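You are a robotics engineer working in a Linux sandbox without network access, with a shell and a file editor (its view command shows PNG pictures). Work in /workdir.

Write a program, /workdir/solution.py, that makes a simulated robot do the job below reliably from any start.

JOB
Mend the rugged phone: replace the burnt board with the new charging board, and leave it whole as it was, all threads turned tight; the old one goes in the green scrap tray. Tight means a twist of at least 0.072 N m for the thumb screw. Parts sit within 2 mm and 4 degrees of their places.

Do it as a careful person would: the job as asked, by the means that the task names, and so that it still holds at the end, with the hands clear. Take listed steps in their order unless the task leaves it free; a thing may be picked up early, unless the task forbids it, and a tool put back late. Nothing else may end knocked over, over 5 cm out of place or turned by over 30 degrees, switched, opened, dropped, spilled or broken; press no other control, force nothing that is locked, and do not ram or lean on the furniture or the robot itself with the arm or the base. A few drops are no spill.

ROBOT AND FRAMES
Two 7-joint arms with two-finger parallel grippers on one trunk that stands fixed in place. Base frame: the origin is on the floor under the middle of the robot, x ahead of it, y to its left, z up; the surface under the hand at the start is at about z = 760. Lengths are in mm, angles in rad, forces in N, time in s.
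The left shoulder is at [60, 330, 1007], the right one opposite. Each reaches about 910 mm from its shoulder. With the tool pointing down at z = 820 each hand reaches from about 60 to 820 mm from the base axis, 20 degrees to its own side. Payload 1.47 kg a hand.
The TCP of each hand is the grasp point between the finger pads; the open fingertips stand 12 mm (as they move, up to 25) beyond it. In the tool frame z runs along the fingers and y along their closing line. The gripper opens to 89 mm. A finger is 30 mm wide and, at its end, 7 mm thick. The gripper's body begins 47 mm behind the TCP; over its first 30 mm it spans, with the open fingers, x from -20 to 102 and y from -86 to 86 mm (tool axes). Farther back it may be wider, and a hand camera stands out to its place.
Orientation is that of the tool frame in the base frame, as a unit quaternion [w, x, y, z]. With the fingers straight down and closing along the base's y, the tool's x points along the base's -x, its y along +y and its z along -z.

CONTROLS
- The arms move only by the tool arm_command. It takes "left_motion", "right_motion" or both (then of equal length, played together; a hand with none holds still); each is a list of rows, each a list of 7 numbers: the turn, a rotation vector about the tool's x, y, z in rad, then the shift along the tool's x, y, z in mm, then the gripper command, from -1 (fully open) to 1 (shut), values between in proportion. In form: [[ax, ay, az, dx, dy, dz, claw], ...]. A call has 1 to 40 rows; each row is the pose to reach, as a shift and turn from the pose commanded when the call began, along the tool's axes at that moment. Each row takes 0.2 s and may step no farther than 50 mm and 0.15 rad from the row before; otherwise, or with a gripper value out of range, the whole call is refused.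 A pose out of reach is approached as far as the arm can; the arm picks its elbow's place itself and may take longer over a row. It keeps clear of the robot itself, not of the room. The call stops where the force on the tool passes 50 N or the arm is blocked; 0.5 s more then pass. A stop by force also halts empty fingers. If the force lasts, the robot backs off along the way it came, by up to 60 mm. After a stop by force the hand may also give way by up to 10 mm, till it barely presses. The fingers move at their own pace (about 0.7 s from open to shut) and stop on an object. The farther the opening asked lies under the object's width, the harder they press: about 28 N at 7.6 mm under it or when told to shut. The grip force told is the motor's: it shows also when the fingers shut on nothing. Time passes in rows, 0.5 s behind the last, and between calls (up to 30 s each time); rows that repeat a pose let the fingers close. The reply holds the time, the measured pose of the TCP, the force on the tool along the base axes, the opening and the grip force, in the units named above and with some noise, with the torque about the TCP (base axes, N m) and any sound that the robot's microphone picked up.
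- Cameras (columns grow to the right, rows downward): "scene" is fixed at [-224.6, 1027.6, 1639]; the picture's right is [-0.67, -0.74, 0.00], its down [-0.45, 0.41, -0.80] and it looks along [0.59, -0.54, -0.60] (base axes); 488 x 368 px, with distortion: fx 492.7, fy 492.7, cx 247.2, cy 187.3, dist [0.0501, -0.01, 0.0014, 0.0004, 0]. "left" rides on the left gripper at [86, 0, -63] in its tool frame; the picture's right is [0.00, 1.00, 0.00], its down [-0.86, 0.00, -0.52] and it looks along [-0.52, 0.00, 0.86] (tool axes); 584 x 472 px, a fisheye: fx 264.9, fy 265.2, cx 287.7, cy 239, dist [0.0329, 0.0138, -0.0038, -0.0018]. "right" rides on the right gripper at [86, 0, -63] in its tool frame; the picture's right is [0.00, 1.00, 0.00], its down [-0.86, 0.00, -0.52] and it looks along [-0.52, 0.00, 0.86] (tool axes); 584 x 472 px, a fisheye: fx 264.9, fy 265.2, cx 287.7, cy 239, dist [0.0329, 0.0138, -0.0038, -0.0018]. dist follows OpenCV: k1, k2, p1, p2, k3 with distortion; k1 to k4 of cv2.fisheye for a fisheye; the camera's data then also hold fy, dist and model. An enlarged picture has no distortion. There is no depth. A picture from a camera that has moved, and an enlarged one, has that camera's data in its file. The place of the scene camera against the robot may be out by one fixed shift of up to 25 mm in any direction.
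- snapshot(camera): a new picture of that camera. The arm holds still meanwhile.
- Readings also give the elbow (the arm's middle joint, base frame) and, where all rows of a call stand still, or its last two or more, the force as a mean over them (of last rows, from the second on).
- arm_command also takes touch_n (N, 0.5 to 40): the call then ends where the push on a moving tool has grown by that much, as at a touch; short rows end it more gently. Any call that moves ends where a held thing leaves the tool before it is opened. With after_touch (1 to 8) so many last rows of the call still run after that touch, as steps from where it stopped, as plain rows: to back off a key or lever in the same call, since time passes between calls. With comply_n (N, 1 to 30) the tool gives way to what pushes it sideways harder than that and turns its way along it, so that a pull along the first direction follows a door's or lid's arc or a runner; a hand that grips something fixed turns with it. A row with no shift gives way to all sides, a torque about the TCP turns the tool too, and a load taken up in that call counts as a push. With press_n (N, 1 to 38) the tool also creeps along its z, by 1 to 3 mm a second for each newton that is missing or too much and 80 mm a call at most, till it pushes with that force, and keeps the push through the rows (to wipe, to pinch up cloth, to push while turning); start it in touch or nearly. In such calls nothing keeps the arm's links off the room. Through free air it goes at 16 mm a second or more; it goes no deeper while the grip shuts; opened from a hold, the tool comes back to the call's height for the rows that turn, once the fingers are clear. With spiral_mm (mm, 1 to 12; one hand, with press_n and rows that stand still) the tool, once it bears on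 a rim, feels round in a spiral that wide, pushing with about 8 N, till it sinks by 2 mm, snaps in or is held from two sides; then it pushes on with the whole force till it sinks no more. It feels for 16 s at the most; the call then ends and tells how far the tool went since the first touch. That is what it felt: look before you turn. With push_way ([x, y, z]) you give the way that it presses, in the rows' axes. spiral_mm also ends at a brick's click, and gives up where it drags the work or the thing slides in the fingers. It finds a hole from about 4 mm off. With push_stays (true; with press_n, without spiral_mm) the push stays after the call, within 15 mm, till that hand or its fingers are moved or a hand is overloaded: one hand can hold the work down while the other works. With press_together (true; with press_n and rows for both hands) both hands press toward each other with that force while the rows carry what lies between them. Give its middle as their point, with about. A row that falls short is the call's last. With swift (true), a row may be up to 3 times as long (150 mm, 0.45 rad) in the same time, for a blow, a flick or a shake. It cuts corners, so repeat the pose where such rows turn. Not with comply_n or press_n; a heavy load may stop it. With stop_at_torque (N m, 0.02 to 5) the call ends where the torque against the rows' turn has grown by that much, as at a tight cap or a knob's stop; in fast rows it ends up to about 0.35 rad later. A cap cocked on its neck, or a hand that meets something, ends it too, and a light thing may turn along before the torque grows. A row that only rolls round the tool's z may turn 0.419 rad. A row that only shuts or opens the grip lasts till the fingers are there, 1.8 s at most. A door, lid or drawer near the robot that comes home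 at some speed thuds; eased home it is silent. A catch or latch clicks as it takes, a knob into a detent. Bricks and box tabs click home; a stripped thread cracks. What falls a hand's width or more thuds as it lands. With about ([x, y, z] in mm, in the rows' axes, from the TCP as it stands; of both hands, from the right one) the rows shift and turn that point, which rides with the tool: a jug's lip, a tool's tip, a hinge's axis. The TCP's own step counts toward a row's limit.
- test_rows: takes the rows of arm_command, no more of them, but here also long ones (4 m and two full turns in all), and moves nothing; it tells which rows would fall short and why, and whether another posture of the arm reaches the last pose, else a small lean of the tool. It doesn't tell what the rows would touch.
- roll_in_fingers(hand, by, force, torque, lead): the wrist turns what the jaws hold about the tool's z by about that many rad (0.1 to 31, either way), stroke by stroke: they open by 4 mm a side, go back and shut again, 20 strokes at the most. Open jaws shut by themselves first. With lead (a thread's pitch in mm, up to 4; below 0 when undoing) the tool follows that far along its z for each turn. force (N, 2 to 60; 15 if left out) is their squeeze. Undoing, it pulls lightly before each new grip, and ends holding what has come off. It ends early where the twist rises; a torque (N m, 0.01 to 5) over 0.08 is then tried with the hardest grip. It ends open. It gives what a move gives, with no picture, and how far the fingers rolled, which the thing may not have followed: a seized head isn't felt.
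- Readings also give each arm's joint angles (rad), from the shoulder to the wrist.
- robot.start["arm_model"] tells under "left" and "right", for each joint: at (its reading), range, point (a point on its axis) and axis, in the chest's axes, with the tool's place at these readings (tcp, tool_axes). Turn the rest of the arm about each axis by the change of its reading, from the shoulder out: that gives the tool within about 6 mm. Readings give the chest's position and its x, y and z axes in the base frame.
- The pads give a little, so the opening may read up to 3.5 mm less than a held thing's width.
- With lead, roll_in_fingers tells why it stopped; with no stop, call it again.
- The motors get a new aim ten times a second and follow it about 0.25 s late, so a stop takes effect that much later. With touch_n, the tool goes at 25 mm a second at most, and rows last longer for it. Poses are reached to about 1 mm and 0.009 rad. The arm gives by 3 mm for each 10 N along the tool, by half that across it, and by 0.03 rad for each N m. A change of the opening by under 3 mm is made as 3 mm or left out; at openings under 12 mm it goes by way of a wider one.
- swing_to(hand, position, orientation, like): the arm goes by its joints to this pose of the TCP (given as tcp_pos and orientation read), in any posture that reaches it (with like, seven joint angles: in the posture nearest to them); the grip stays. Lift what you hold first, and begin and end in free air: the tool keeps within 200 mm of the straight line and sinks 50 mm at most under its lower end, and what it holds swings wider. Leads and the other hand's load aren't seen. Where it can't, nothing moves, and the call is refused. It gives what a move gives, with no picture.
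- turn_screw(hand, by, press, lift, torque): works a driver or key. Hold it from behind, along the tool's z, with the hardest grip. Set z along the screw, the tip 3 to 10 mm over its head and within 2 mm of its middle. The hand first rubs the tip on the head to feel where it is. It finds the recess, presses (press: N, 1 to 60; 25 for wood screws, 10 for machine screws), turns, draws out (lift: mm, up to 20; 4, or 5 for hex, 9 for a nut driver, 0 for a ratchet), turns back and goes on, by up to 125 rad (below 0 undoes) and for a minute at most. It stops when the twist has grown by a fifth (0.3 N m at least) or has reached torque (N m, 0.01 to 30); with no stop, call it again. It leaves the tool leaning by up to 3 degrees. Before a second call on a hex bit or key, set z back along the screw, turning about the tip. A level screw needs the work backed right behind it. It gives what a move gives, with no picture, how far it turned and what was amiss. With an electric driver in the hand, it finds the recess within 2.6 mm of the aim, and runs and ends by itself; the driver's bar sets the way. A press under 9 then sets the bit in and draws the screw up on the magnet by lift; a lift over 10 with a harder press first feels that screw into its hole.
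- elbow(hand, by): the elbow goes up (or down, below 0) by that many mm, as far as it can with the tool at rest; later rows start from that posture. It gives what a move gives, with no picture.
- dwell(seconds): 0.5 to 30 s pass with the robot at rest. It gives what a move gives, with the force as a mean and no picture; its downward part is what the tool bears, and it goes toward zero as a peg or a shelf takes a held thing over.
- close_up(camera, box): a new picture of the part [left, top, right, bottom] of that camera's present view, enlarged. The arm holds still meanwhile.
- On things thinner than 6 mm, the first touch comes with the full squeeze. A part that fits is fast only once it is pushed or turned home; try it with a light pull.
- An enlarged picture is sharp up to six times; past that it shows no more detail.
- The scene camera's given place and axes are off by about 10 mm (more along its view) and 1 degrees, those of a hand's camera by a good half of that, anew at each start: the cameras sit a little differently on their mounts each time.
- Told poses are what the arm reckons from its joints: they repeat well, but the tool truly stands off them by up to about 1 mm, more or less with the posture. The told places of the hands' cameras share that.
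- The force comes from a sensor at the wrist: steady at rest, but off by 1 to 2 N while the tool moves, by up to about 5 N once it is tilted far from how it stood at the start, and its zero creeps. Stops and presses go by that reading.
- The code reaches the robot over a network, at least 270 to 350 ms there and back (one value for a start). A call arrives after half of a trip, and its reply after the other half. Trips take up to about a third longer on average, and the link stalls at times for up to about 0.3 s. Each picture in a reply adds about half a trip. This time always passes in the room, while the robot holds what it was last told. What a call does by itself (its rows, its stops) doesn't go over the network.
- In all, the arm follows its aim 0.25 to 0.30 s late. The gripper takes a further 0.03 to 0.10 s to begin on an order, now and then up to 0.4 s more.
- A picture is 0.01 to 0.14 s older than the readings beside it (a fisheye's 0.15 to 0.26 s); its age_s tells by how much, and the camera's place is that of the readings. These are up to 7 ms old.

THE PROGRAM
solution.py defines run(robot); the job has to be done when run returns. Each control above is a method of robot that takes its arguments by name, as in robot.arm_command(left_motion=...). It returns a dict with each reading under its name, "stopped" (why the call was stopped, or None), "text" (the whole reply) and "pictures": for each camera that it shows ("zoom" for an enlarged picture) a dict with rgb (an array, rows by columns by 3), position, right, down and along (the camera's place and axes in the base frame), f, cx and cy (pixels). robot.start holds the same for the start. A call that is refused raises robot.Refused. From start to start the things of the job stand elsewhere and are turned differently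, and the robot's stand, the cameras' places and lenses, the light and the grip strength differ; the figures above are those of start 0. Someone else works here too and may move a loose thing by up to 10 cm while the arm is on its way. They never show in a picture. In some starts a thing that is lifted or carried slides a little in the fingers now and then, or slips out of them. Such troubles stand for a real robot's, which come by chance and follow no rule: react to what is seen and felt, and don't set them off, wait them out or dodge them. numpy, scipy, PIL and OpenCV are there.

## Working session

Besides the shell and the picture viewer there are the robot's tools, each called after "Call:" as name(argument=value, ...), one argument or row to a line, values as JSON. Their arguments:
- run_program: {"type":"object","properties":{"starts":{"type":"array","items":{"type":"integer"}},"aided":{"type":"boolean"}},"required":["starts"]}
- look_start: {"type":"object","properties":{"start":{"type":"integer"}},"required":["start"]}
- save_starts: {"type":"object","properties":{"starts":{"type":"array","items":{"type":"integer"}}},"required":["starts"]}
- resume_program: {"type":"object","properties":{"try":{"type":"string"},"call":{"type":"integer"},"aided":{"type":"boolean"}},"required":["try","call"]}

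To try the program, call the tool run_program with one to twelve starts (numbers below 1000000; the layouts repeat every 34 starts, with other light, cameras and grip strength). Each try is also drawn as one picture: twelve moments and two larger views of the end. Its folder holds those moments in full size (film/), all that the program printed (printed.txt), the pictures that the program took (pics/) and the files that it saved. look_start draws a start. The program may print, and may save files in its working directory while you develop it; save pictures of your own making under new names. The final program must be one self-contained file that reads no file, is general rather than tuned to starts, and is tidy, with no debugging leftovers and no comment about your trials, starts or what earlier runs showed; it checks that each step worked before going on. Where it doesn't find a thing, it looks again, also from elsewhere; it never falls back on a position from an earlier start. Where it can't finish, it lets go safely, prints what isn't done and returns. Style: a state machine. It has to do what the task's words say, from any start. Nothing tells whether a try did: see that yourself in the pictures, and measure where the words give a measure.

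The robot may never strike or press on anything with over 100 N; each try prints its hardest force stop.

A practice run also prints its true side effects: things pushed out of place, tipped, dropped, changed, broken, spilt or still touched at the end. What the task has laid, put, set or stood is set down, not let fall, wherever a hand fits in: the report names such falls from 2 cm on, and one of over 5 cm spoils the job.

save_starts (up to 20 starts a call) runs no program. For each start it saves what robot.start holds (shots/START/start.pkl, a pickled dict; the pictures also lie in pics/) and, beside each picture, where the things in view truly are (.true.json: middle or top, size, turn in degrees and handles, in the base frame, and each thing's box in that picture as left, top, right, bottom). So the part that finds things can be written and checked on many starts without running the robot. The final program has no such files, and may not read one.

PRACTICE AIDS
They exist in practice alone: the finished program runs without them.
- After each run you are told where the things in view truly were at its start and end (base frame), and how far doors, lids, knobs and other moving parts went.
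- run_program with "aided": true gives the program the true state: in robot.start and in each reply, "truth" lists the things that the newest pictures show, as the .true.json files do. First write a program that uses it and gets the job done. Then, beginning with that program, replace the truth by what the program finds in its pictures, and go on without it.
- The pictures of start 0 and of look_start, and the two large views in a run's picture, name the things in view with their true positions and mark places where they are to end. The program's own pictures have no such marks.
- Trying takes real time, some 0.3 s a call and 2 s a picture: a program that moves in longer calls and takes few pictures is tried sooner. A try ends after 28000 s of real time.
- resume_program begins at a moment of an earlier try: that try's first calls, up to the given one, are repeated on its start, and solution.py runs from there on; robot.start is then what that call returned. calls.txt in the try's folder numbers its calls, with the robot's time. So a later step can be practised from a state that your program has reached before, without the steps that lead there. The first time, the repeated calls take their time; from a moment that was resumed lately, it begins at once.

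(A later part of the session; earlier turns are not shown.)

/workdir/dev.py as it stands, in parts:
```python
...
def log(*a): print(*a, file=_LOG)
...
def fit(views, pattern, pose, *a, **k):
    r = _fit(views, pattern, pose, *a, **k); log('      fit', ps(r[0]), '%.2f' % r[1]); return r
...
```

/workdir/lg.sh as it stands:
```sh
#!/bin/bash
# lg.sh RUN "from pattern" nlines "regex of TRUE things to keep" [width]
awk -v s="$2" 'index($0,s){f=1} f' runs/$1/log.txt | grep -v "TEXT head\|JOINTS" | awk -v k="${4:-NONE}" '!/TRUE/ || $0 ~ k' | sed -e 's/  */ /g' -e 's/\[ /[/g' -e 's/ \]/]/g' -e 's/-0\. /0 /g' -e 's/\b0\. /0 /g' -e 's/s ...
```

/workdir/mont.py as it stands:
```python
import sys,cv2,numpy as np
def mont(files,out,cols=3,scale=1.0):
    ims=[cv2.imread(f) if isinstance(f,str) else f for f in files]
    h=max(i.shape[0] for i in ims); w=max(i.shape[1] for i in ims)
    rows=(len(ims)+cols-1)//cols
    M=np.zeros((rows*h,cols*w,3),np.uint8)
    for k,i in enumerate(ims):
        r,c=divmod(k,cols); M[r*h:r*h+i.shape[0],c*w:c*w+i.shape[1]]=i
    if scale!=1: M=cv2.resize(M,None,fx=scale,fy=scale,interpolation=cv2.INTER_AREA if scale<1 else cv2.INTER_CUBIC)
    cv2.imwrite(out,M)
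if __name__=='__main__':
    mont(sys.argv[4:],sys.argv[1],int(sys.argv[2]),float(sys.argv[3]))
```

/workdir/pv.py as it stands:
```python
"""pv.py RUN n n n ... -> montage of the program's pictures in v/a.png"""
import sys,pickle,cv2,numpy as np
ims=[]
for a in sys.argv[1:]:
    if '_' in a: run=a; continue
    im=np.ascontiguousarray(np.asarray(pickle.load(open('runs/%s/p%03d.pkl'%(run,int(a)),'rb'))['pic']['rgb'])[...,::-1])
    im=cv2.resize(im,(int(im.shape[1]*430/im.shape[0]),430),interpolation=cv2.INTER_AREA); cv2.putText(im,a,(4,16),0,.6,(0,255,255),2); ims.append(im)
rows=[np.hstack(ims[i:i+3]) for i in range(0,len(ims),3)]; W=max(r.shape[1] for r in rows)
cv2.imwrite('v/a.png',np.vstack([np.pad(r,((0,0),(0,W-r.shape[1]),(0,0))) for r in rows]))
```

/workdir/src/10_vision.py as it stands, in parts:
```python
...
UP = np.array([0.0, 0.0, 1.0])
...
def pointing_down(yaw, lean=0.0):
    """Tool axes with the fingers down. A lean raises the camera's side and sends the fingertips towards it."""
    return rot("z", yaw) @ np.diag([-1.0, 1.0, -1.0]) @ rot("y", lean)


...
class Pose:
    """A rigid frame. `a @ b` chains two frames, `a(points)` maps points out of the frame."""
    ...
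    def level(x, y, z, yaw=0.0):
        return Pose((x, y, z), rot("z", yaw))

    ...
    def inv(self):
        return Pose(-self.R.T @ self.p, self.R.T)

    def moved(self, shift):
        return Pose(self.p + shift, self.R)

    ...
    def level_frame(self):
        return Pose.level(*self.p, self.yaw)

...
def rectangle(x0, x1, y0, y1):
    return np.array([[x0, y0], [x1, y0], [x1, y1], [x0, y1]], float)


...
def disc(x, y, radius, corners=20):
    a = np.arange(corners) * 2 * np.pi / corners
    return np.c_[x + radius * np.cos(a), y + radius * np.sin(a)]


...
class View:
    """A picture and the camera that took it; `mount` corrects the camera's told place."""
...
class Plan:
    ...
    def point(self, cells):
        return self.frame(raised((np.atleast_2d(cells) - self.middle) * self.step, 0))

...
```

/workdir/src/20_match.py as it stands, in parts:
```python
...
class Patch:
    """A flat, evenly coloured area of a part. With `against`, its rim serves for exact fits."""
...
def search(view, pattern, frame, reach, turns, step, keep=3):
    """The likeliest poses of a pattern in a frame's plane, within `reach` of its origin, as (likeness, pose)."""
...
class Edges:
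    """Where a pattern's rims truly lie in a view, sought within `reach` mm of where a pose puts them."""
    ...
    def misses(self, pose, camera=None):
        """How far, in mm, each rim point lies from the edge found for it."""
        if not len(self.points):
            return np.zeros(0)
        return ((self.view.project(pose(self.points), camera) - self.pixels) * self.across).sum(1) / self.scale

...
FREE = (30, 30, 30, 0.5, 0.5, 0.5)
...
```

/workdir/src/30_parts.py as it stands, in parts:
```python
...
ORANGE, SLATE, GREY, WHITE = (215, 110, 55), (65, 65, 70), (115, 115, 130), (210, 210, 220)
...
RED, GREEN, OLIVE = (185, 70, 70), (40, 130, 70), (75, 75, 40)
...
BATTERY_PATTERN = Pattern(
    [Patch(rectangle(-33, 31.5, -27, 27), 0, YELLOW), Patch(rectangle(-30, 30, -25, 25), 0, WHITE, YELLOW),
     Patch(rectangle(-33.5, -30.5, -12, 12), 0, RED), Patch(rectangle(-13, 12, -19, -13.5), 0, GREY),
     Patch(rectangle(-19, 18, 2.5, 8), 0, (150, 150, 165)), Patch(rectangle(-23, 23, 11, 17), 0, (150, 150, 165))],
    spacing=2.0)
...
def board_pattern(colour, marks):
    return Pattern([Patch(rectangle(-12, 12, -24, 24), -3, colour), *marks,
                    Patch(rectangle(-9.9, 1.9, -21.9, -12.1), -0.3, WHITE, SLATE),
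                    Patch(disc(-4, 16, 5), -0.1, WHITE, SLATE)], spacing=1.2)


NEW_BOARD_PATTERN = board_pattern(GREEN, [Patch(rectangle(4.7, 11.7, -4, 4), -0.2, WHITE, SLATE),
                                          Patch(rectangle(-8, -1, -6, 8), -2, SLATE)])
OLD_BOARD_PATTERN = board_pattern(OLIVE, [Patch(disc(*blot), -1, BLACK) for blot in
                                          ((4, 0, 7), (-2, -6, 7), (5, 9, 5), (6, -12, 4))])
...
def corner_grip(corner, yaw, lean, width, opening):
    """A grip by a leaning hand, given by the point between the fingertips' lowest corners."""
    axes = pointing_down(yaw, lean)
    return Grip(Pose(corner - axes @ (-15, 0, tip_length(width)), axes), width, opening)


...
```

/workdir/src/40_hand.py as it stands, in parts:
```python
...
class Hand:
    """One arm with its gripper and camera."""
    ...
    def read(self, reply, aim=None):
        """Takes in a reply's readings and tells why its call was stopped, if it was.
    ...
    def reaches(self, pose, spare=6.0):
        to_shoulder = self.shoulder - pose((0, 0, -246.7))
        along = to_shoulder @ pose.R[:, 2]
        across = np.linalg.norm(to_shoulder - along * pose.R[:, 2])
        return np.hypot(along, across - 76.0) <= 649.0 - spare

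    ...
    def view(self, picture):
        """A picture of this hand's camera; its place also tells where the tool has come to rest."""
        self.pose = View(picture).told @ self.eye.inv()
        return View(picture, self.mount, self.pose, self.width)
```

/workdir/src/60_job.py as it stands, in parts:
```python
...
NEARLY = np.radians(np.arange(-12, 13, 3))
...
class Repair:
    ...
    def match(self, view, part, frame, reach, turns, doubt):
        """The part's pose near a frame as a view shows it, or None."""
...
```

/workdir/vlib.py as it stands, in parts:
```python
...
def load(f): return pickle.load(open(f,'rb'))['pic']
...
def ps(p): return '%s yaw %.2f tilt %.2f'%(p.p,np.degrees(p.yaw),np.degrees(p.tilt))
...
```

```bash
cd /workdir && ./lg.sh 019_start55 "STATE BATTERY_IN" 120 "battery" | grep -v "^ #[0-9]* t[0-9]* r [12]r" | sed -n '1,44p' | cut -c1-130; echo; ./lg.sh 019_start45 "STATE SCRAP" 14 "NONE"; grep -A2 "#13[1-4] " runs/019_start45/log.txt | grep "JOINTS\|TEXT" | cut -c1-200
```

```text
STATE BATTERY_IN after call 212
 #213 t435 r 7r[0 0 -0.16 256.64 -80.34 26.12 -0.44] -> [669, -71.3, 836.9] F[0.2, 0, -0.8] w64/0 
 #214 close_up [202, 152, 378, 328]
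 fit [669.94 -73.8 769.04] yaw -89.93 tilt 0.23 1.00
 fit [669.94 -73.8 769.] yaw -89.93 tilt 0.00 1.00
 #216 t439 r 4r[0 0 0 -0.03 0.05 30.95 -0.44] T6 -> [670, -71.1, 789] F[-0.1, 0.1, -0.2] w64/0 
 #217 t441 r 4r[0 0 0 0 0 5. -0.44] T4 -> [669.9, -71.1, 784.8] F[0.1, 0.3, -0.6] w64/0 
 #219 t444 r 5r[0 0 0 0 -0.01 -12. 0.05] -> [669.7, -70.5, 796.8] F[0.2, 0, -1.5] w54/28 
 TRUE thick battery [670, -72, 776] -90 0
 #220 t446 r 10r[0 0 0.16 -213.68 46.65 -31.3 0.05] -> [716.2, -283.9, 827.3] F[-0.1, 0.4, -1.7] w54/28 
 TRUE thick battery [716, -286, 807] -99 0
 #221 close_up [162, 169, 416, 422]
 TRUE thick battery [717, -286, 807] -99 0
 fit [716.36 -287.45 811.68] yaw -99.14 tilt 0.68 0.99
 fit [716.24 -287.71 811.4] yaw -99.04 tilt 0.22 0.90
 #223 t452 r 19r[0 0 0 0.05 0.04 22.57 0.05] T5 -> [717.5, -284.4, 817.2] F[-0.5, 0.3, 0.2] w54/28 TOUCH13
 TRUE thick battery [717, -286, 797] -99 0
 TRUE thick battery [716, -286, 800] -99 0
 #225 close_up [163, 169, 416, 422]
 fit [716.05 -287.16 803.92] yaw -99.46 tilt 0.25 0.93
 fit [716.11 -286.8 804.27] yaw -99.38 tilt 0.10 0.92
 #227 t457 r 14r[0 0 0 0.04 0.05 15.68 0.05] T5 -> [717.4, -284.6, 817.6] F[-0.2, 0.5, -0.3] w54/27 TOUCH7
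 TRUE thick battery [717, -286, 797] -99 0
 TRUE thick battery [717, -286, 800] -99 0
 TRUE thick battery [717, -287, 800] -99 0
 #230 t461 r 14r[0 0 0 0.04 0.05 15.89 0.05] T5 -> [717.4, -285.3, 817.4] F[0.1, 0.1, 0.1] w54/28 TOUCH7
 TRUE thick battery [717, -287, 797] -99 0
 TRUE thick battery [717, -287, 800] -99 0
 TRUE thick battery [717, -286, 799] -99 0
 #233 t466 r 14r[0 0 0 0.04 0.05 15.72 0.05] T5 -> [717.5, -284, 817.2] F[-0.4, 0.3, -0.4] w54/28 TOUCH7
 TRUE thick battery [717, -286, 797] -99 0
 TRUE thick battery [717, -286, 800] -99 0
 TRUE thick battery [718, -286, 799] -99 0
 #236 t470 r 13r[0 0 0 0.04 0.05 15.59 0.05] T5 -> [718.2, -284.5, 817.3] F[0.3, 0.5, -0.1] w54/28 TOUCH7
 TRUE thick battery [718, -286, 797] -99 0
 TRUE thick battery [717, -286, 800] -99 0
 #239 t475 r 14r[0 0 0 0.04 0.05 15.66 0.05] T5 -> [717, -284.3, 817.2] F[-0.2, 0.3, -0.1] w54/28 TOUCH8
 TRUE thick battery [717, -286, 797] -99 0
 TRUE thick battery [716, -286, 800] -99 0
 #241 close_up [162, 168, 417, 423]
 fit [715.97 -287.16 804.01] yaw -99.46 tilt 0.29 0.93
 fit [715.97 -287.16 804.01] yaw -99.46 tilt 0.29 0.93
 fit [716.24 -286.51 804.72] yaw -99.40 tilt 0.18 0.61
 #243 t480 r 13r[0 0 0 -0.02 0 15.25 0.05] T5 -> [717.3, -284.3, 817.6] F[-0.1, 0.4, -0.4] w54/28 TOUCH7

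STATE SCRAP_BOARD after call 131
 #132 t321 r 10r[0.19 0.14 -0.65 378.43 84.4 56.14 -0.26] -> [703, -147.5, 860.3] F[-0.6, 0.1, 0.6] w56.1/0 
 #133 close_up [286, 248, 384, 346]
 fit [735.42 -136.64 788.61] yaw -51.48 tilt 1.11 1.00
 fit [735.42 -136.64 788.61] yaw -51.47 tilt 1.11 1.00
 #134 t324 r 1r[0 0 0 -15.03 31.29 9.6 -0.26] -> [714, -140.2, 855.3] F[-0.3, 0.2, 0.1] w56.1/0 
SETBACK Setback the right hand did not get there (it fell short)
STATE SCRAP_BOARD after call 134
 #135 t325 r 1r[0 0 0 5.22 -6.6 -5.38 -0.26] -> [707.7, -142.5, 862.7] F[-0.4, 0.1, 0.9] w56.1/0 
 #136 close_up [275, 246, 373, 345]
 fit [735.92 -137.51 788.88] yaw -51.99 tilt 1.36 1.00
 fit [735.92 -137.51 788.88] yaw -51.99 tilt 1.36 1.00
 fit [736.02 -137.56 788.59] yaw -51.36 tilt 1.11 1.00
 #137 t327 r 1r[0 0 0 -16.08 25.32 11.49 -0.26] -> [713.6, -140.8, 856.7] F[-0.4, 0.2, 0.2] w56.1/0 
      JOINTS [-0.016, 1.079, 0.463, 0.766, -0.086, 1.497, -1.979] [341.0, -311.1, 1103.9]
```

```bash
cd /workdir && ./lg.sh 019_start55 "STATE SPEAKER_IN" 40 "NONE" | grep -B3 -A3 "close_up" | tail -14 | cut -c1-120; ./lg.sh 019_start55 "#255 " 32 "battery|rugged" | cut -c1-120; python3 pv.py 019_start55 208 209 221
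```

```text
 fit [708.65 -337.01 793.11] yaw -99.01 tilt 0.43 1.00
 fit [705.5 -336.54 793.08] yaw -99.00 tilt 0.41 0.87
 fit [708.62 -337.15 792.89] yaw -98.89 tilt 0.00 1.00
STATE BATTERY_IN after call 212
 #213 t435 r 7r[0 0 -0.16 256.64 -80.34 26.12 -0.44] -> [669, -71.3, 836.9] F[0.2, 0, -0.8] w64/0 
 #214 close_up [202, 152, 378, 328]
 fit [669.94 -73.8 769.04] yaw -89.93 tilt 0.23 1.00
 fit [669.94 -73.8 769.] yaw -89.93 tilt 0.00 1.00
 #215 t437 r 1r[0 0 0 0.25 0.39 16.04 -0.44] -> [669.7, -70.6, 820.4] F[0.2, -0.2, -0.8] w64/0 
--
 #218 t442 r 1r[0 0 0 0 0 0 0.05] -> [669.8, -71.2, 784.9] F[0.13, 0.27, -0.35] w54/28 
 #219 t444 r 5r[0 0 0 0 -0.01 -12. 0.05] -> [669.7, -70.5, 796.8] F[0.2, 0, -1.5] w54/28 
 #220 t446 r 10r[0 0 0.16 -213.68 46.65 -31.3 0.05] -> [716.2, -283.9, 827.3] F[-0.1, 0.4, -1.7] w54/28 
 #221 close_up [162, 169, 416, 422]
 #255 t499 r 13r[0 0 0 -0.01 0.01 15.29 0.05] T5 -> [718.8, -283.9, 817.4] F[-0.1, 0.3, 0.3] w54/27 TOUCH7
 TRUE thick battery [719, -286, 797] -99 0
 #256 t500 r 2r[0 0 0 0 0 -3. 0.05] -> [718.2, -283.7, 819.8] F[0, 0.2, -1.5] w54/28 
 TRUE thick battery [718, -285, 800] -99 0
 #257 t501 r 2r[0 0 0 -1.77 -0.67 0 0.05] -> [716.5, -285.3, 820.5] F[-0.5, 0.3, -1.4] w54/28 
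 TRUE thick battery [716, -287, 800] -99 0
 #258 t504 r 13r[0 0 0 -0.01 0.01 15.4 0.05] T5 -> [717, -285.3, 817.6] F[0.1, 0.2, 0.1] w54/28 TOUCH6
 TRUE thick battery [717, -287, 797] -99 0
 #259 t505 r 2r[0 0 0 0 0 -3. 0.05] -> [716.6, -285.4, 820.3] F[-0.3, 0.1, -1.3] w54/28 
 TRUE thick battery [717, -287, 800] -99 0
 #260 t506 r 3r[0 0 0 2.41 0.12 0 0.05] -> [717.6, -283.3, 820.6] F[-0.1, 0.4, -1.5] w54/28 
 TRUE thick battery [718, -285, 800] -99 0
 #261 t510 r 14r[0 0 0 -0.01 0.01 15.63 0.05] T5 -> [717.6, -282.9, 808.6] F[0, 0, -0.8] w54/28 TOUCH14
 TRUE thick battery [718, -285, 788] -99 0
 #262 t511 r 1r[0 0 0 0 0 0 -0.44] -> [717.4, -283.7, 808.8] F[-0.14, 0.12, -0.44] w64.4/0 
 #263 t513 r 4r[0 0 0 0.04 -0.03 -52. -0.44] -> [716.7, -283.2, 860.9] F[0.1, 0.1, -1.1] w64.4/0 
 #264 t514 r 1r[0 0 0 -19.68 0.17 -2.33 -0.44] -> [714.3, -303.3, 862.3] F[0.1, 0.3, -0.5] w64.4/0 
 #265 close_up [220, 14, 360, 154]
 #266 close_up [259, 283, 319, 343]
 fit [717.51 -281.99 794.99] yaw -99.07 tilt 0.01 1.00
 #267 t516 r 1r[0 0 0 19.01 -0.02 2.71 -0.44] -> [717.2, -283.8, 860.2] F[-0.2, 0.4, -0.8] w64/0 
 #268 close_up [200, 152, 378, 330]
 fit [717.2 -285.87 792.89] yaw -98.91 tilt 0.18 1.00
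 fit [717.16 -286.11 792.5] yaw -98.88 tilt 0.00 1.00
STATE SHELL_ON after call 268
 #269 t518 r 3r[0 0 -0.16 39.84 -115.61 6.19 0.32] -> [609.3, -226.4, 853.7] F[-0.5, 0.6, -0.9] w30.4/0 
 #270 close_up [131, 41, 446, 355]
 fit [609.32 -225.59 774.16] yaw -89.28 tilt 0.31 1.00
 fit [609.41 -233.59 774.12] yaw -89.26 tilt 0.28 0.88
 fit [609.21 -217.6 774.17] yaw -89.27 tilt 0.29 0.85
 fit [609.41 -233.59 774.12] yaw -89.26 tilt 0.28 0.88
 fit [609.3 -225.67 774.] yaw -89.19 tilt 0.00 0.98Traceback (most recent call last):
  File "/workdir/pv.py", line 6, in <module>
    im=np.ascontiguousarray(np.asarray(pickle.load(open('runs/%s/p%03d.pkl'%(run,int(a)),'rb'))['pic']['rgb'])[...,::-1])
                                                   ~~~~^^^^^^^^^^^^^^^^^^^^^^^^^^^^^^^^^^^^^^^
FileNotFoundError: [Errno 2] No such file or directory: 'runs/019_start55/p208.pkl'
```

```bash
cd /workdir && cat vlib.py | head -40
```

```text
import numpy as np, cv2, pickle, glob, sys, time
from scipy.spatial.transform import Rotation
from scipy.optimize import least_squares
from scipy import ndimage
from mont import mont
for f in sorted(glob.glob('/workdir/src/[0-8]*.py')): exec(compile(open(f).read(),f,'exec'))
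def load(f): return pickle.load(open(f,'rb'))['pic']
def grid(plan,every=10):
    im=np.ascontiguousarray(np.clip(plan.rgb,0,255).astype(np.uint8)[...,::-1]); ov=im.copy()
    hx,hy=plan.middle*plan.step
    for x in range(-int(hx//every)*every,int(hx)+1,every):
        c=int(round(x/plan.step+plan.middle[0])); cv2.line(ov,(c,0),(c,im.shape[0]),(255,255,0),1); cv2.putText(im,str(x),(c+2,12),0,.4,(0,255,255),1)
    for y in range(-int(hy//every)*every,int(hy)+1,every):
        c=int(round(y/plan.step+plan.middle[1])); cv2.line(ov,(0,c),(im.shape[1],c),(255,255,0),1); cv2.putText(im,str(y),(2,c-2),0,.4,(0,255,255),1)
    return cv2.addWeighted(im,.7,ov,.3,0)
np.set_printoptions(precision=2,suppress=True,linewidth=160)
def Rq(q): return Rotation.from_quat([q[1],q[2],q[3],q[0]]).as_matrix()
NOM=Pose((86,0,-63),np.column_stack([[0,1,0],[-.8549,0,-.5188],[-.5188,0,.8549]]))
def lv(f,h=None,mount=None,w=88.8):
    v=View(load(f),mount,None,w); v.tool=v.told@NOM.inv(); return v
def ps(p): return '%s yaw %.2f tilt %.2f'%(p.p,np.degrees(p.yaw),np.degrees(p.tilt))
def six(m): return '%s %s'%(m.p,np.degrees(Rotation.from_matrix(m.R).as_rotvec()))
def overlay(v,pat,pose):
    im=np.ascontiguousarray(np.clip(v.rgb,0,255).astype(np.uint8)[...,::-1])
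    e=Edges(v,pat,pose,0.6); ok=np.zeros(len(pat.points),bool); ok[np.where(e.used)[0]]=np.abs(e.misses(pose))<np.maximum(.3,.8/e.scale)
    for p,vis,o in zip(v.project(pose(pat.points)),e.visible,ok):
        cv2.circle(im,(int(p[0]),int(p[1])),1,(0,255,0) if o else (0,0,255) if vis else (255,128,0),-1)
    return im
```

```bash
cd /workdir && cat >> vlib.py <<'E'
import re
def mounts(run):
    d=pickle.load(open(sorted(glob.glob(f'runs/{run}/state_*.pkl'))[-1],'rb'))
    return {h:(Pose(*d[h]['mount'][1:]),Pose(*d[h]['eye'][1:])) for h in('left','right')}
def shots(run):
    """yields (n,state,view,fits,width,grip)"""
    M=mounts(run); L=open(f'runs/{run}/log.txt').read().split('\n'); state=''; w={}; out=[]
    for l in L:
        if l.startswith('STATE'): state=l.split()[1]
        m=re.match(r'\s+#(\d+) t(\d+) (\w) .* w([\d.]+)/(\d+)',l)
        if m: w[m[3]]=(float(m[4]),int(m[5]))
        m=re.match(r'\s+#(\d+) (close_up|snapshot)',l)
        if m: out.append([int(m[1]),state,dict(w),[]])
        m=re.match(r'\s+fit \[(.*?)\] yaw (\S+) tilt (\S+) (\S+)',l)
        if m and out: out[-1][3].append((Pose.level(*map(float,m[1].split()),np.radians(float(m[2]))),float(m[3]),float(m[4])))
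    for n,state,w,fits in out:
        def mk(n=n,w=w):
            d=pickle.load(open(f'runs/{run}/p{n:03d}.pkl','rb')); h=d['hand']
            v=View(d['pic'],M[h][0],None,w.get(h[0],(88,0))[0]); v.tool=v.told@M[h][1].inv(); v.hand=h; return v
        yield n,state,mk,fits,w.get('r',(88,0))
E
cat > t1.py <<'E'
from vlib import *
for run in ['019_start%d'%s for s in (36,45,49,65,51,55)]+['016_start0']:
    for n,state,mk,fits,w in shots(run):
        if state in('BOARD_IN','SCRAP_BOARD') and fits and w[1]<5 and fits[0][0].p[2]<792 and fits[0][2]>.7:
            v=mk(); pat=NEW_BOARD_PATTERN if state=='BOARD_IN' else OLD_BOARD_PATTERN
            p,a=fit([v],pat,fits[0][0],FREE,(1.2,.6,.4)); 
            print(run,n,state[:5],v.hand[0],p.p,np.degrees(Rotation.from_matrix(p.level_frame().R.T@p.R).as_rotvec())[:2],'%.2f'%a)
v=[mk() for n,s,mk,f,w in shots('019_start36') if n==248][0]
for z in (811,807): print([(round(l,2),ps(p)) for l,p in search(v,BATTERY_PATTERN,Pose.level(622,-3,z,np.radians(-110)),10,NEARLY,1.0,keep=1)])
E
python3 t1.py
```

```text
019_start36 137 SCRAP r [603.39 -51.67 786.34] [ 0.27 -0.43] 1.00
019_start36 154 SCRAP r [629.93 257.65 769.42] [ 0.89 -2.95] 1.00
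019_start36 159 BOARD r [ 591.06 -184.45  765.37] [0.52 2.6 ] 1.00
019_start36 180 BOARD r [ 623.87 -185.82  766.17] [0.17 0.26] 0.91
019_start36 200 BOARD r [604.18 -52.06 786.45] [0.24 2.43] 1.00
019_start45 133 SCRAP r [ 735.42 -136.63  788.61] [0.08 1.11] 1.00
019_start45 136 SCRAP r [ 735.92 -137.51  788.87] [-1.29  0.02] 1.00
019_start45 139 SCRAP r [ 735.48 -136.75  788.6 ] [0.09 0.76] 1.00
019_start45 142 SCRAP r [ 735.93 -137.05  786.87] [-1.44  0.14] 1.00
019_start45 145 SCRAP r [ 735.77 -137.08  787.19] [-1.63  0.04] 1.00
019_start45 148 SCRAP r [ 735.75 -136.96  787.05] [-1.45  0.03] 1.00
019_start49 136 SCRAP r [ 724.11 -178.82  787.91] [0.13 0.16] 1.00
019_start49 151 SCRAP r [640.88 147.86 769.67] [ 0.9  -0.49] 1.00
019_start49 156 BOARD r [ 613.53 -165.42  765.86] [0.43 0.28] 1.00
019_start49 188 BOARD r [ 723.34 -178.95  786.95] [0.36 0.68] 0.86
019_start65 137 SCRAP r [ 668.73 -145.26  786.4 ] [0.03 0.14] 1.00
019_start65 154 SCRAP r [690.69 162.45 769.41] [ 0.4  -1.13] 1.00
019_start65 159 BOARD r [ 621.96 -275.29  765.04] [-0.16  2.59] 1.00
019_start65 175 BOARD r [ 669.52 -145.89  786.28] [0.21 1.31] 0.92
019_start51 142 SCRAP r [ 606.86 -210.63  786.6 ] [0.84 0.26] 1.00
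019_start51 157 SCRAP r [542.22  83.97 769.09] [ 0.87 -0.04] 1.00
019_start51 162 BOARD r [693.   -67.25 765.29] [0.31 2.32] 1.00
019_start51 178 BOARD r [ 607.43 -209.88  786.19] [0.65 0.83] 0.92
019_start55 138 SCRAP r [ 708.33 -337.16  786.32] [0.33 0.51] 1.00
019_start55 155 SCRAP r [646.06  73.5  769.43] [-0.68 -0.56] 1.00
019_start55 160 BOARD r [769.13 -77.61 765.32] [0.46 2.81] 1.00
019_start55 176 BOARD r [ 709.17 -335.42  786.14] [0.33 2.89] 1.00
019_start55 178 BOARD r [ 708.91 -336.66  786.51] [0.52 2.75] 0.96
019_start55 194 BOARD r [ 709.22 -337.57  786.29] [0.34 2.84] 1.00
016_start0 166 SCRAP r [567.72 -52.47 786.42] [0.12 0.12] 1.00
016_start0 183 SCRAP r [484.9  213.18 769.33] [-0.16 -0.69] 1.00
016_start0 188 BOARD r [649.56 110.25 765.82] [0.1  1.66] 1.00
016_start0 211 BOARD r [567.79 -52.37 786.71] [0.61 0.72] 0.92
[(0.4, '[622.09   0.16 811.  ] yaw -110.00 tilt 0.00')]
[(0.52, '[621.06  -2.66 807.  ] yaw -110.00 tilt 0.00')]
```

```bash
cd /workdir && python3 - <<'E'
p='src/30_parts.py'; s=open(p).read()
s=s.replace("Patch(rectangle(4.7, 11.7, -4, 4), -0.2, WHITE, SLATE)","Patch(rectangle(4.7, 11.7, -4, 4), PORTZ, WHITE, SLATE)")
open('/tmp/30.py','w').write(s)
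E
cat > t1.py <<'E'
from vlib import *
D=[]
for run in ['019_start%d'%s for s in (36,45,49,65,51,55)]+['016_start0']:
    for n,state,mk,fits,w in shots(run):
        if state in('BOARD_IN',) and fits and w[1]<5 and fits[0][0].p[2]<792 and fits[0][2]>.7: D.append((mk(),fits[0][0]))
for z,x0,x1 in ((-.2,4.7,11.7),(-.6,4.7,11.7),(-.9,4.7,11.7),(-.2,5.1,11.9),(-.6,5.0,11.9),(-.2,5.2,12.1),(0,5.1,11.9)):
    pat=board_pattern(GREEN,[Patch(rectangle(x0,x1,-4,4),z,WHITE,SLATE)]); R=[]
    for v,g in D:
        p,a=fit([v],pat,g,FREE,(1.2,.6,.4)); e=Edges(v,pat,p,.5)
        R.append([p.p[2]-(766 if p.p[2]<775 else 786.8),*np.degrees(Rotation.from_matrix(p.level_frame().R.T@p.R).as_rotvec())[:2],a,np.mean(np.minimum(np.abs(e.misses(p)),.4))*10])
    print(z,x0,x1,np.mean(R,0),np.std(R,0))
E
python3 t1.py
cat > t2.py <<'E'
from vlib import *
def find_heads(view, frame, reach, keep=1, R=6.2):
    step = max(0.15, reach / 150)
    plan = view.plan(frame, reach + 8, reach + 8, step)
    blur = max(0.8, 0.2 / step)
    shade = cv2.GaussianBlur(np.log(plan.rgb.clip(0) + 30), (0, 0), blur)
    down, across = (blur * slope for slope in np.gradient(shade, axis=(0, 1)))
    def strength(slope): 
        size = np.linalg.norm(slope, axis=2)
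        return size / (size + 0.04)
    rim = np.mean([ndimage.shift(strength(x * across + y * down), (-y * R / step, -x * R / step), order=1) for x, y in disc(0, 0, 1, 32)], axis=0)
    inner = np.zeros((2 * int(R / step) + 1,) * 2, np.float32)
    cv2.circle(inner, (len(inner) // 2,) * 2, int((R - 2.5 * blur * step - 0.2) / step), 1, -1)
    likeness = rim - cv2.filter2D(strength(np.hypot(across, down)), -1, inner / inner.sum())
    likeness = np.where(plan.seen & (np.linalg.norm(plan.points - frame.p, axis=2) < reach), likeness, -1).astype(np.float32)
    found = []
    for _ in range(keep):
        _, best, _, cell = cv2.minMaxLoc(likeness)
        found.append((best, Pose(plan.point(cell)[0], frame.R)))
        cv2.circle(likeness, cell, int(R / step), -1, -1)
    return found
if __name__=='__main__':
  D=[]
  for run in ['019_start%d'%s for s in (36,45,49,65,51,55)]+['016_start0']:
    for n,state,mk,fits,w in shots(run):
        if state=='UNSCREW' and fits: D.append((run,mk(),fits[-1][0])); break
  for R in (5.8,6.0,6.2,6.4):
    print(R,' '.join('%.2f'%find_heads(v,f@Pose((-77,0,10)),4,1,R)[0][0] for run,v,f in D))
  for run,v,f in D:
    for x in (-77,77):
        r=find_heads(v,f@Pose((x,0,10)),4,1,6.1)[0]; print(run,x,'%.2f'%r[0],f.inv()(r[1].p),end='  ')
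    print(' none: %.2f'%max(find_heads(v,f@Pose((x,y,10)),10,1,6.1)[0][0] for x,y in((-50,-15),(-100,60),(-100,-60),(-60,70))))
E
python3 t2.py
```

```text
-0.2 4.7 11.7 [-0.4   0.34  1.8   0.97  0.74] [0.32 0.2  0.98 0.05 0.14]
-0.6 4.7 11.7 [-0.35  0.35  1.14  0.97  0.62] [0.29 0.26 0.76 0.04 0.11]
-0.9 4.7 11.7 [-0.3   0.45  0.43  0.96  0.53] [0.28 0.33 0.64 0.05 0.14]
-0.2 5.1 11.9 [-0.52  0.17  3.16  0.92  0.96] [0.31 0.34 0.95 0.06 0.19]
-0.6 5.0 11.9 [-0.4   0.29  1.89  0.97  0.76] [0.31 0.27 0.91 0.04 0.16]
-0.2 5.2 12.1 [-0.61 -0.1   4.16  0.87  1.1 ] [0.33 0.82 1.   0.06 0.19]
0 5.1 11.9 [-0.57 -0.04  3.74  0.9   1.05] [0.32 0.78 0.96 0.07 0.19]
5.8 0.41 0.39 0.39 0.35 0.33 0.36 0.39
6.0 0.65 0.62 0.64 0.56 0.51 0.56 0.59
6.2 0.76 0.73 0.79 0.71 0.67 0.73 0.78
6.4 0.78 0.76 0.82 0.74 0.72 0.78 0.82
019_start36 -77 0.72 [-76.85   0.    10.  ]  019_start36 77 0.60 [76.4  0.  10. ]   none: 0.19
019_start45 -77 0.69 [-77.15   0.15  10.  ]  019_start45 77 0.52 [76.7  -0.15 10.  ]   none: 0.24
019_start49 -77 0.73 [-77.     0.15  10.  ]  019_start49 77 0.60 [76.7  0.  10. ]   none: 0.17
019_start65 -77 0.66 [-76.85   0.15  10.  ]  019_start65 77 0.59 [76.1  0.  10. ]   none: 0.26
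019_start51 -77 0.61 [-77.3   -0.45  10.  ]  019_start51 77 0.53 [76.55  0.15 10.  ]   none: 0.24
019_start55 -77 0.66 [-77.     0.15  10.  ]  019_start55 77 0.62 [76.25  0.   10.  ]   none: 0.09
016_start0 -77 0.71 [-77.3   -0.15  10.  ]  016_start0 77 0.52 [77.15 -0.   10.  ]   none: 0.25
```

```bash
cd /workdir && for r in 016_start0 019_start36 019_start49 019_start65 019_start51 019_start55; do echo -n "$r: "; awk '/^STATE/{s=$2} s~/_IN|_ON/ && /touch_n.: 5/ {match($0,/-> \[[^]]*\]/); split(substr($0,RSTART+4,RLENGTH-5),a,", "); if(s!=o) printf " | %s",s; o=s; printf " %s",a[3]}' runs/$r/log.txt; echo; done; cat > t3.py <<'E'
from vlib import *
import json
class H: pass
h=Hand.__new__(Hand); h.shoulder=np.array([60,-330,1007.])
def spare(p):
    return max([s for s in range(-60,200,2) if h.reaches(p,s)],default=-99)
out=[]
for k in range(34):
    t=json.load(open(glob.glob(f'shots/{k}/pics/*scene*.true.json')[0])); t=t['things'] if isinstance(t,dict) else t
    x=[x for x in t if x['name']=='rugged phone'][0]; ph=Pose.level(*x['centre'][:2],795,np.radians(x['yaw']))
    b=ph@Pose((56,0,-8.2))
    g1=corner_grip((3,0,-5.4),0,.35,48,56); g2=corner_grip((-5,0,-5.4),np.pi,.4,48,56)
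    r=[min(spare(b@g.pose),spare((b@g.pose).moved(52*UP))) for g in(g1,g2)]+[min(spare(ph@Pose((s,0,28),pointing_down(0))) for s in (-77,77))]
    if min(r[0],r[2])<45: print(k,x['centre'][:2],x['yaw'],r)
E
python3 t3.py
```

```text
016_start0:  | BOARD_IN 810.3 810.1 808.0 | SPEAKER_IN 810.9 | BATTERY_IN 817.0 816.4 808.2 | SHELL_ON 823.3
019_start36:  | BOARD_IN 807.7 810.1 809.0 | SPEAKER_IN 811.1 811.0 | BATTERY_IN 813.9 813.9 813.3 813.7 813.6 815.9 808.0 | SHELL_ON 844.9 822.9
019_start49:  | BOARD_IN 810.8 810.9 811.3 811.1 810.8 808.7 | SPEAKER_IN 832.0 813.7 810.2 | BATTERY_IN 817.6 817.7 817.8 809.3 | SHELL_ON 845.6 823.2 832.2 829.9 829.8 829.1 828.8 828.3 828.9 829.3 828.8 828.8 828.9 828.6 828.8 832.8 829.3 829.8 829.5 829.7 829.4 829.3 829.1 828.8 829.5 829.2 829.2 829.1
019_start65:  | BOARD_IN 808.7 | SPEAKER_IN 814.6 814.3 816.9 811.5 | BATTERY_IN 808.2 | SHELL_ON 845.0 822.8
019_start51:  | BOARD_IN 808.2 | SPEAKER_IN 810.6 | BATTERY_IN 816.9 817.2 817.0 808.4 | SHELL_ON 845.5 823.1
019_start55:  | BOARD_IN 809.2 808.5 | SPEAKER_IN 811.3 | BATTERY_IN 817.2 817.6 817.4 817.2 817.3 817.2 817.6 817.5 817.3 817.3 817.4 817.6 808.6 | SHELL_ON 822.9
2 [623.0, 0.0] -110.0 [164, 28, 8]
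11 [702.0, -93.0] -52.0 [-22, 46, 10]
15 [717.0, -121.0] -84.0 [42, 18, 12]
16 [659.0, -143.0] -47.0 [16, 108, 56]
21 [718.0, -281.0] -99.0 [76, 46, 40]
31 [677.0, -91.0] -98.0 [112, 32, 18]
```

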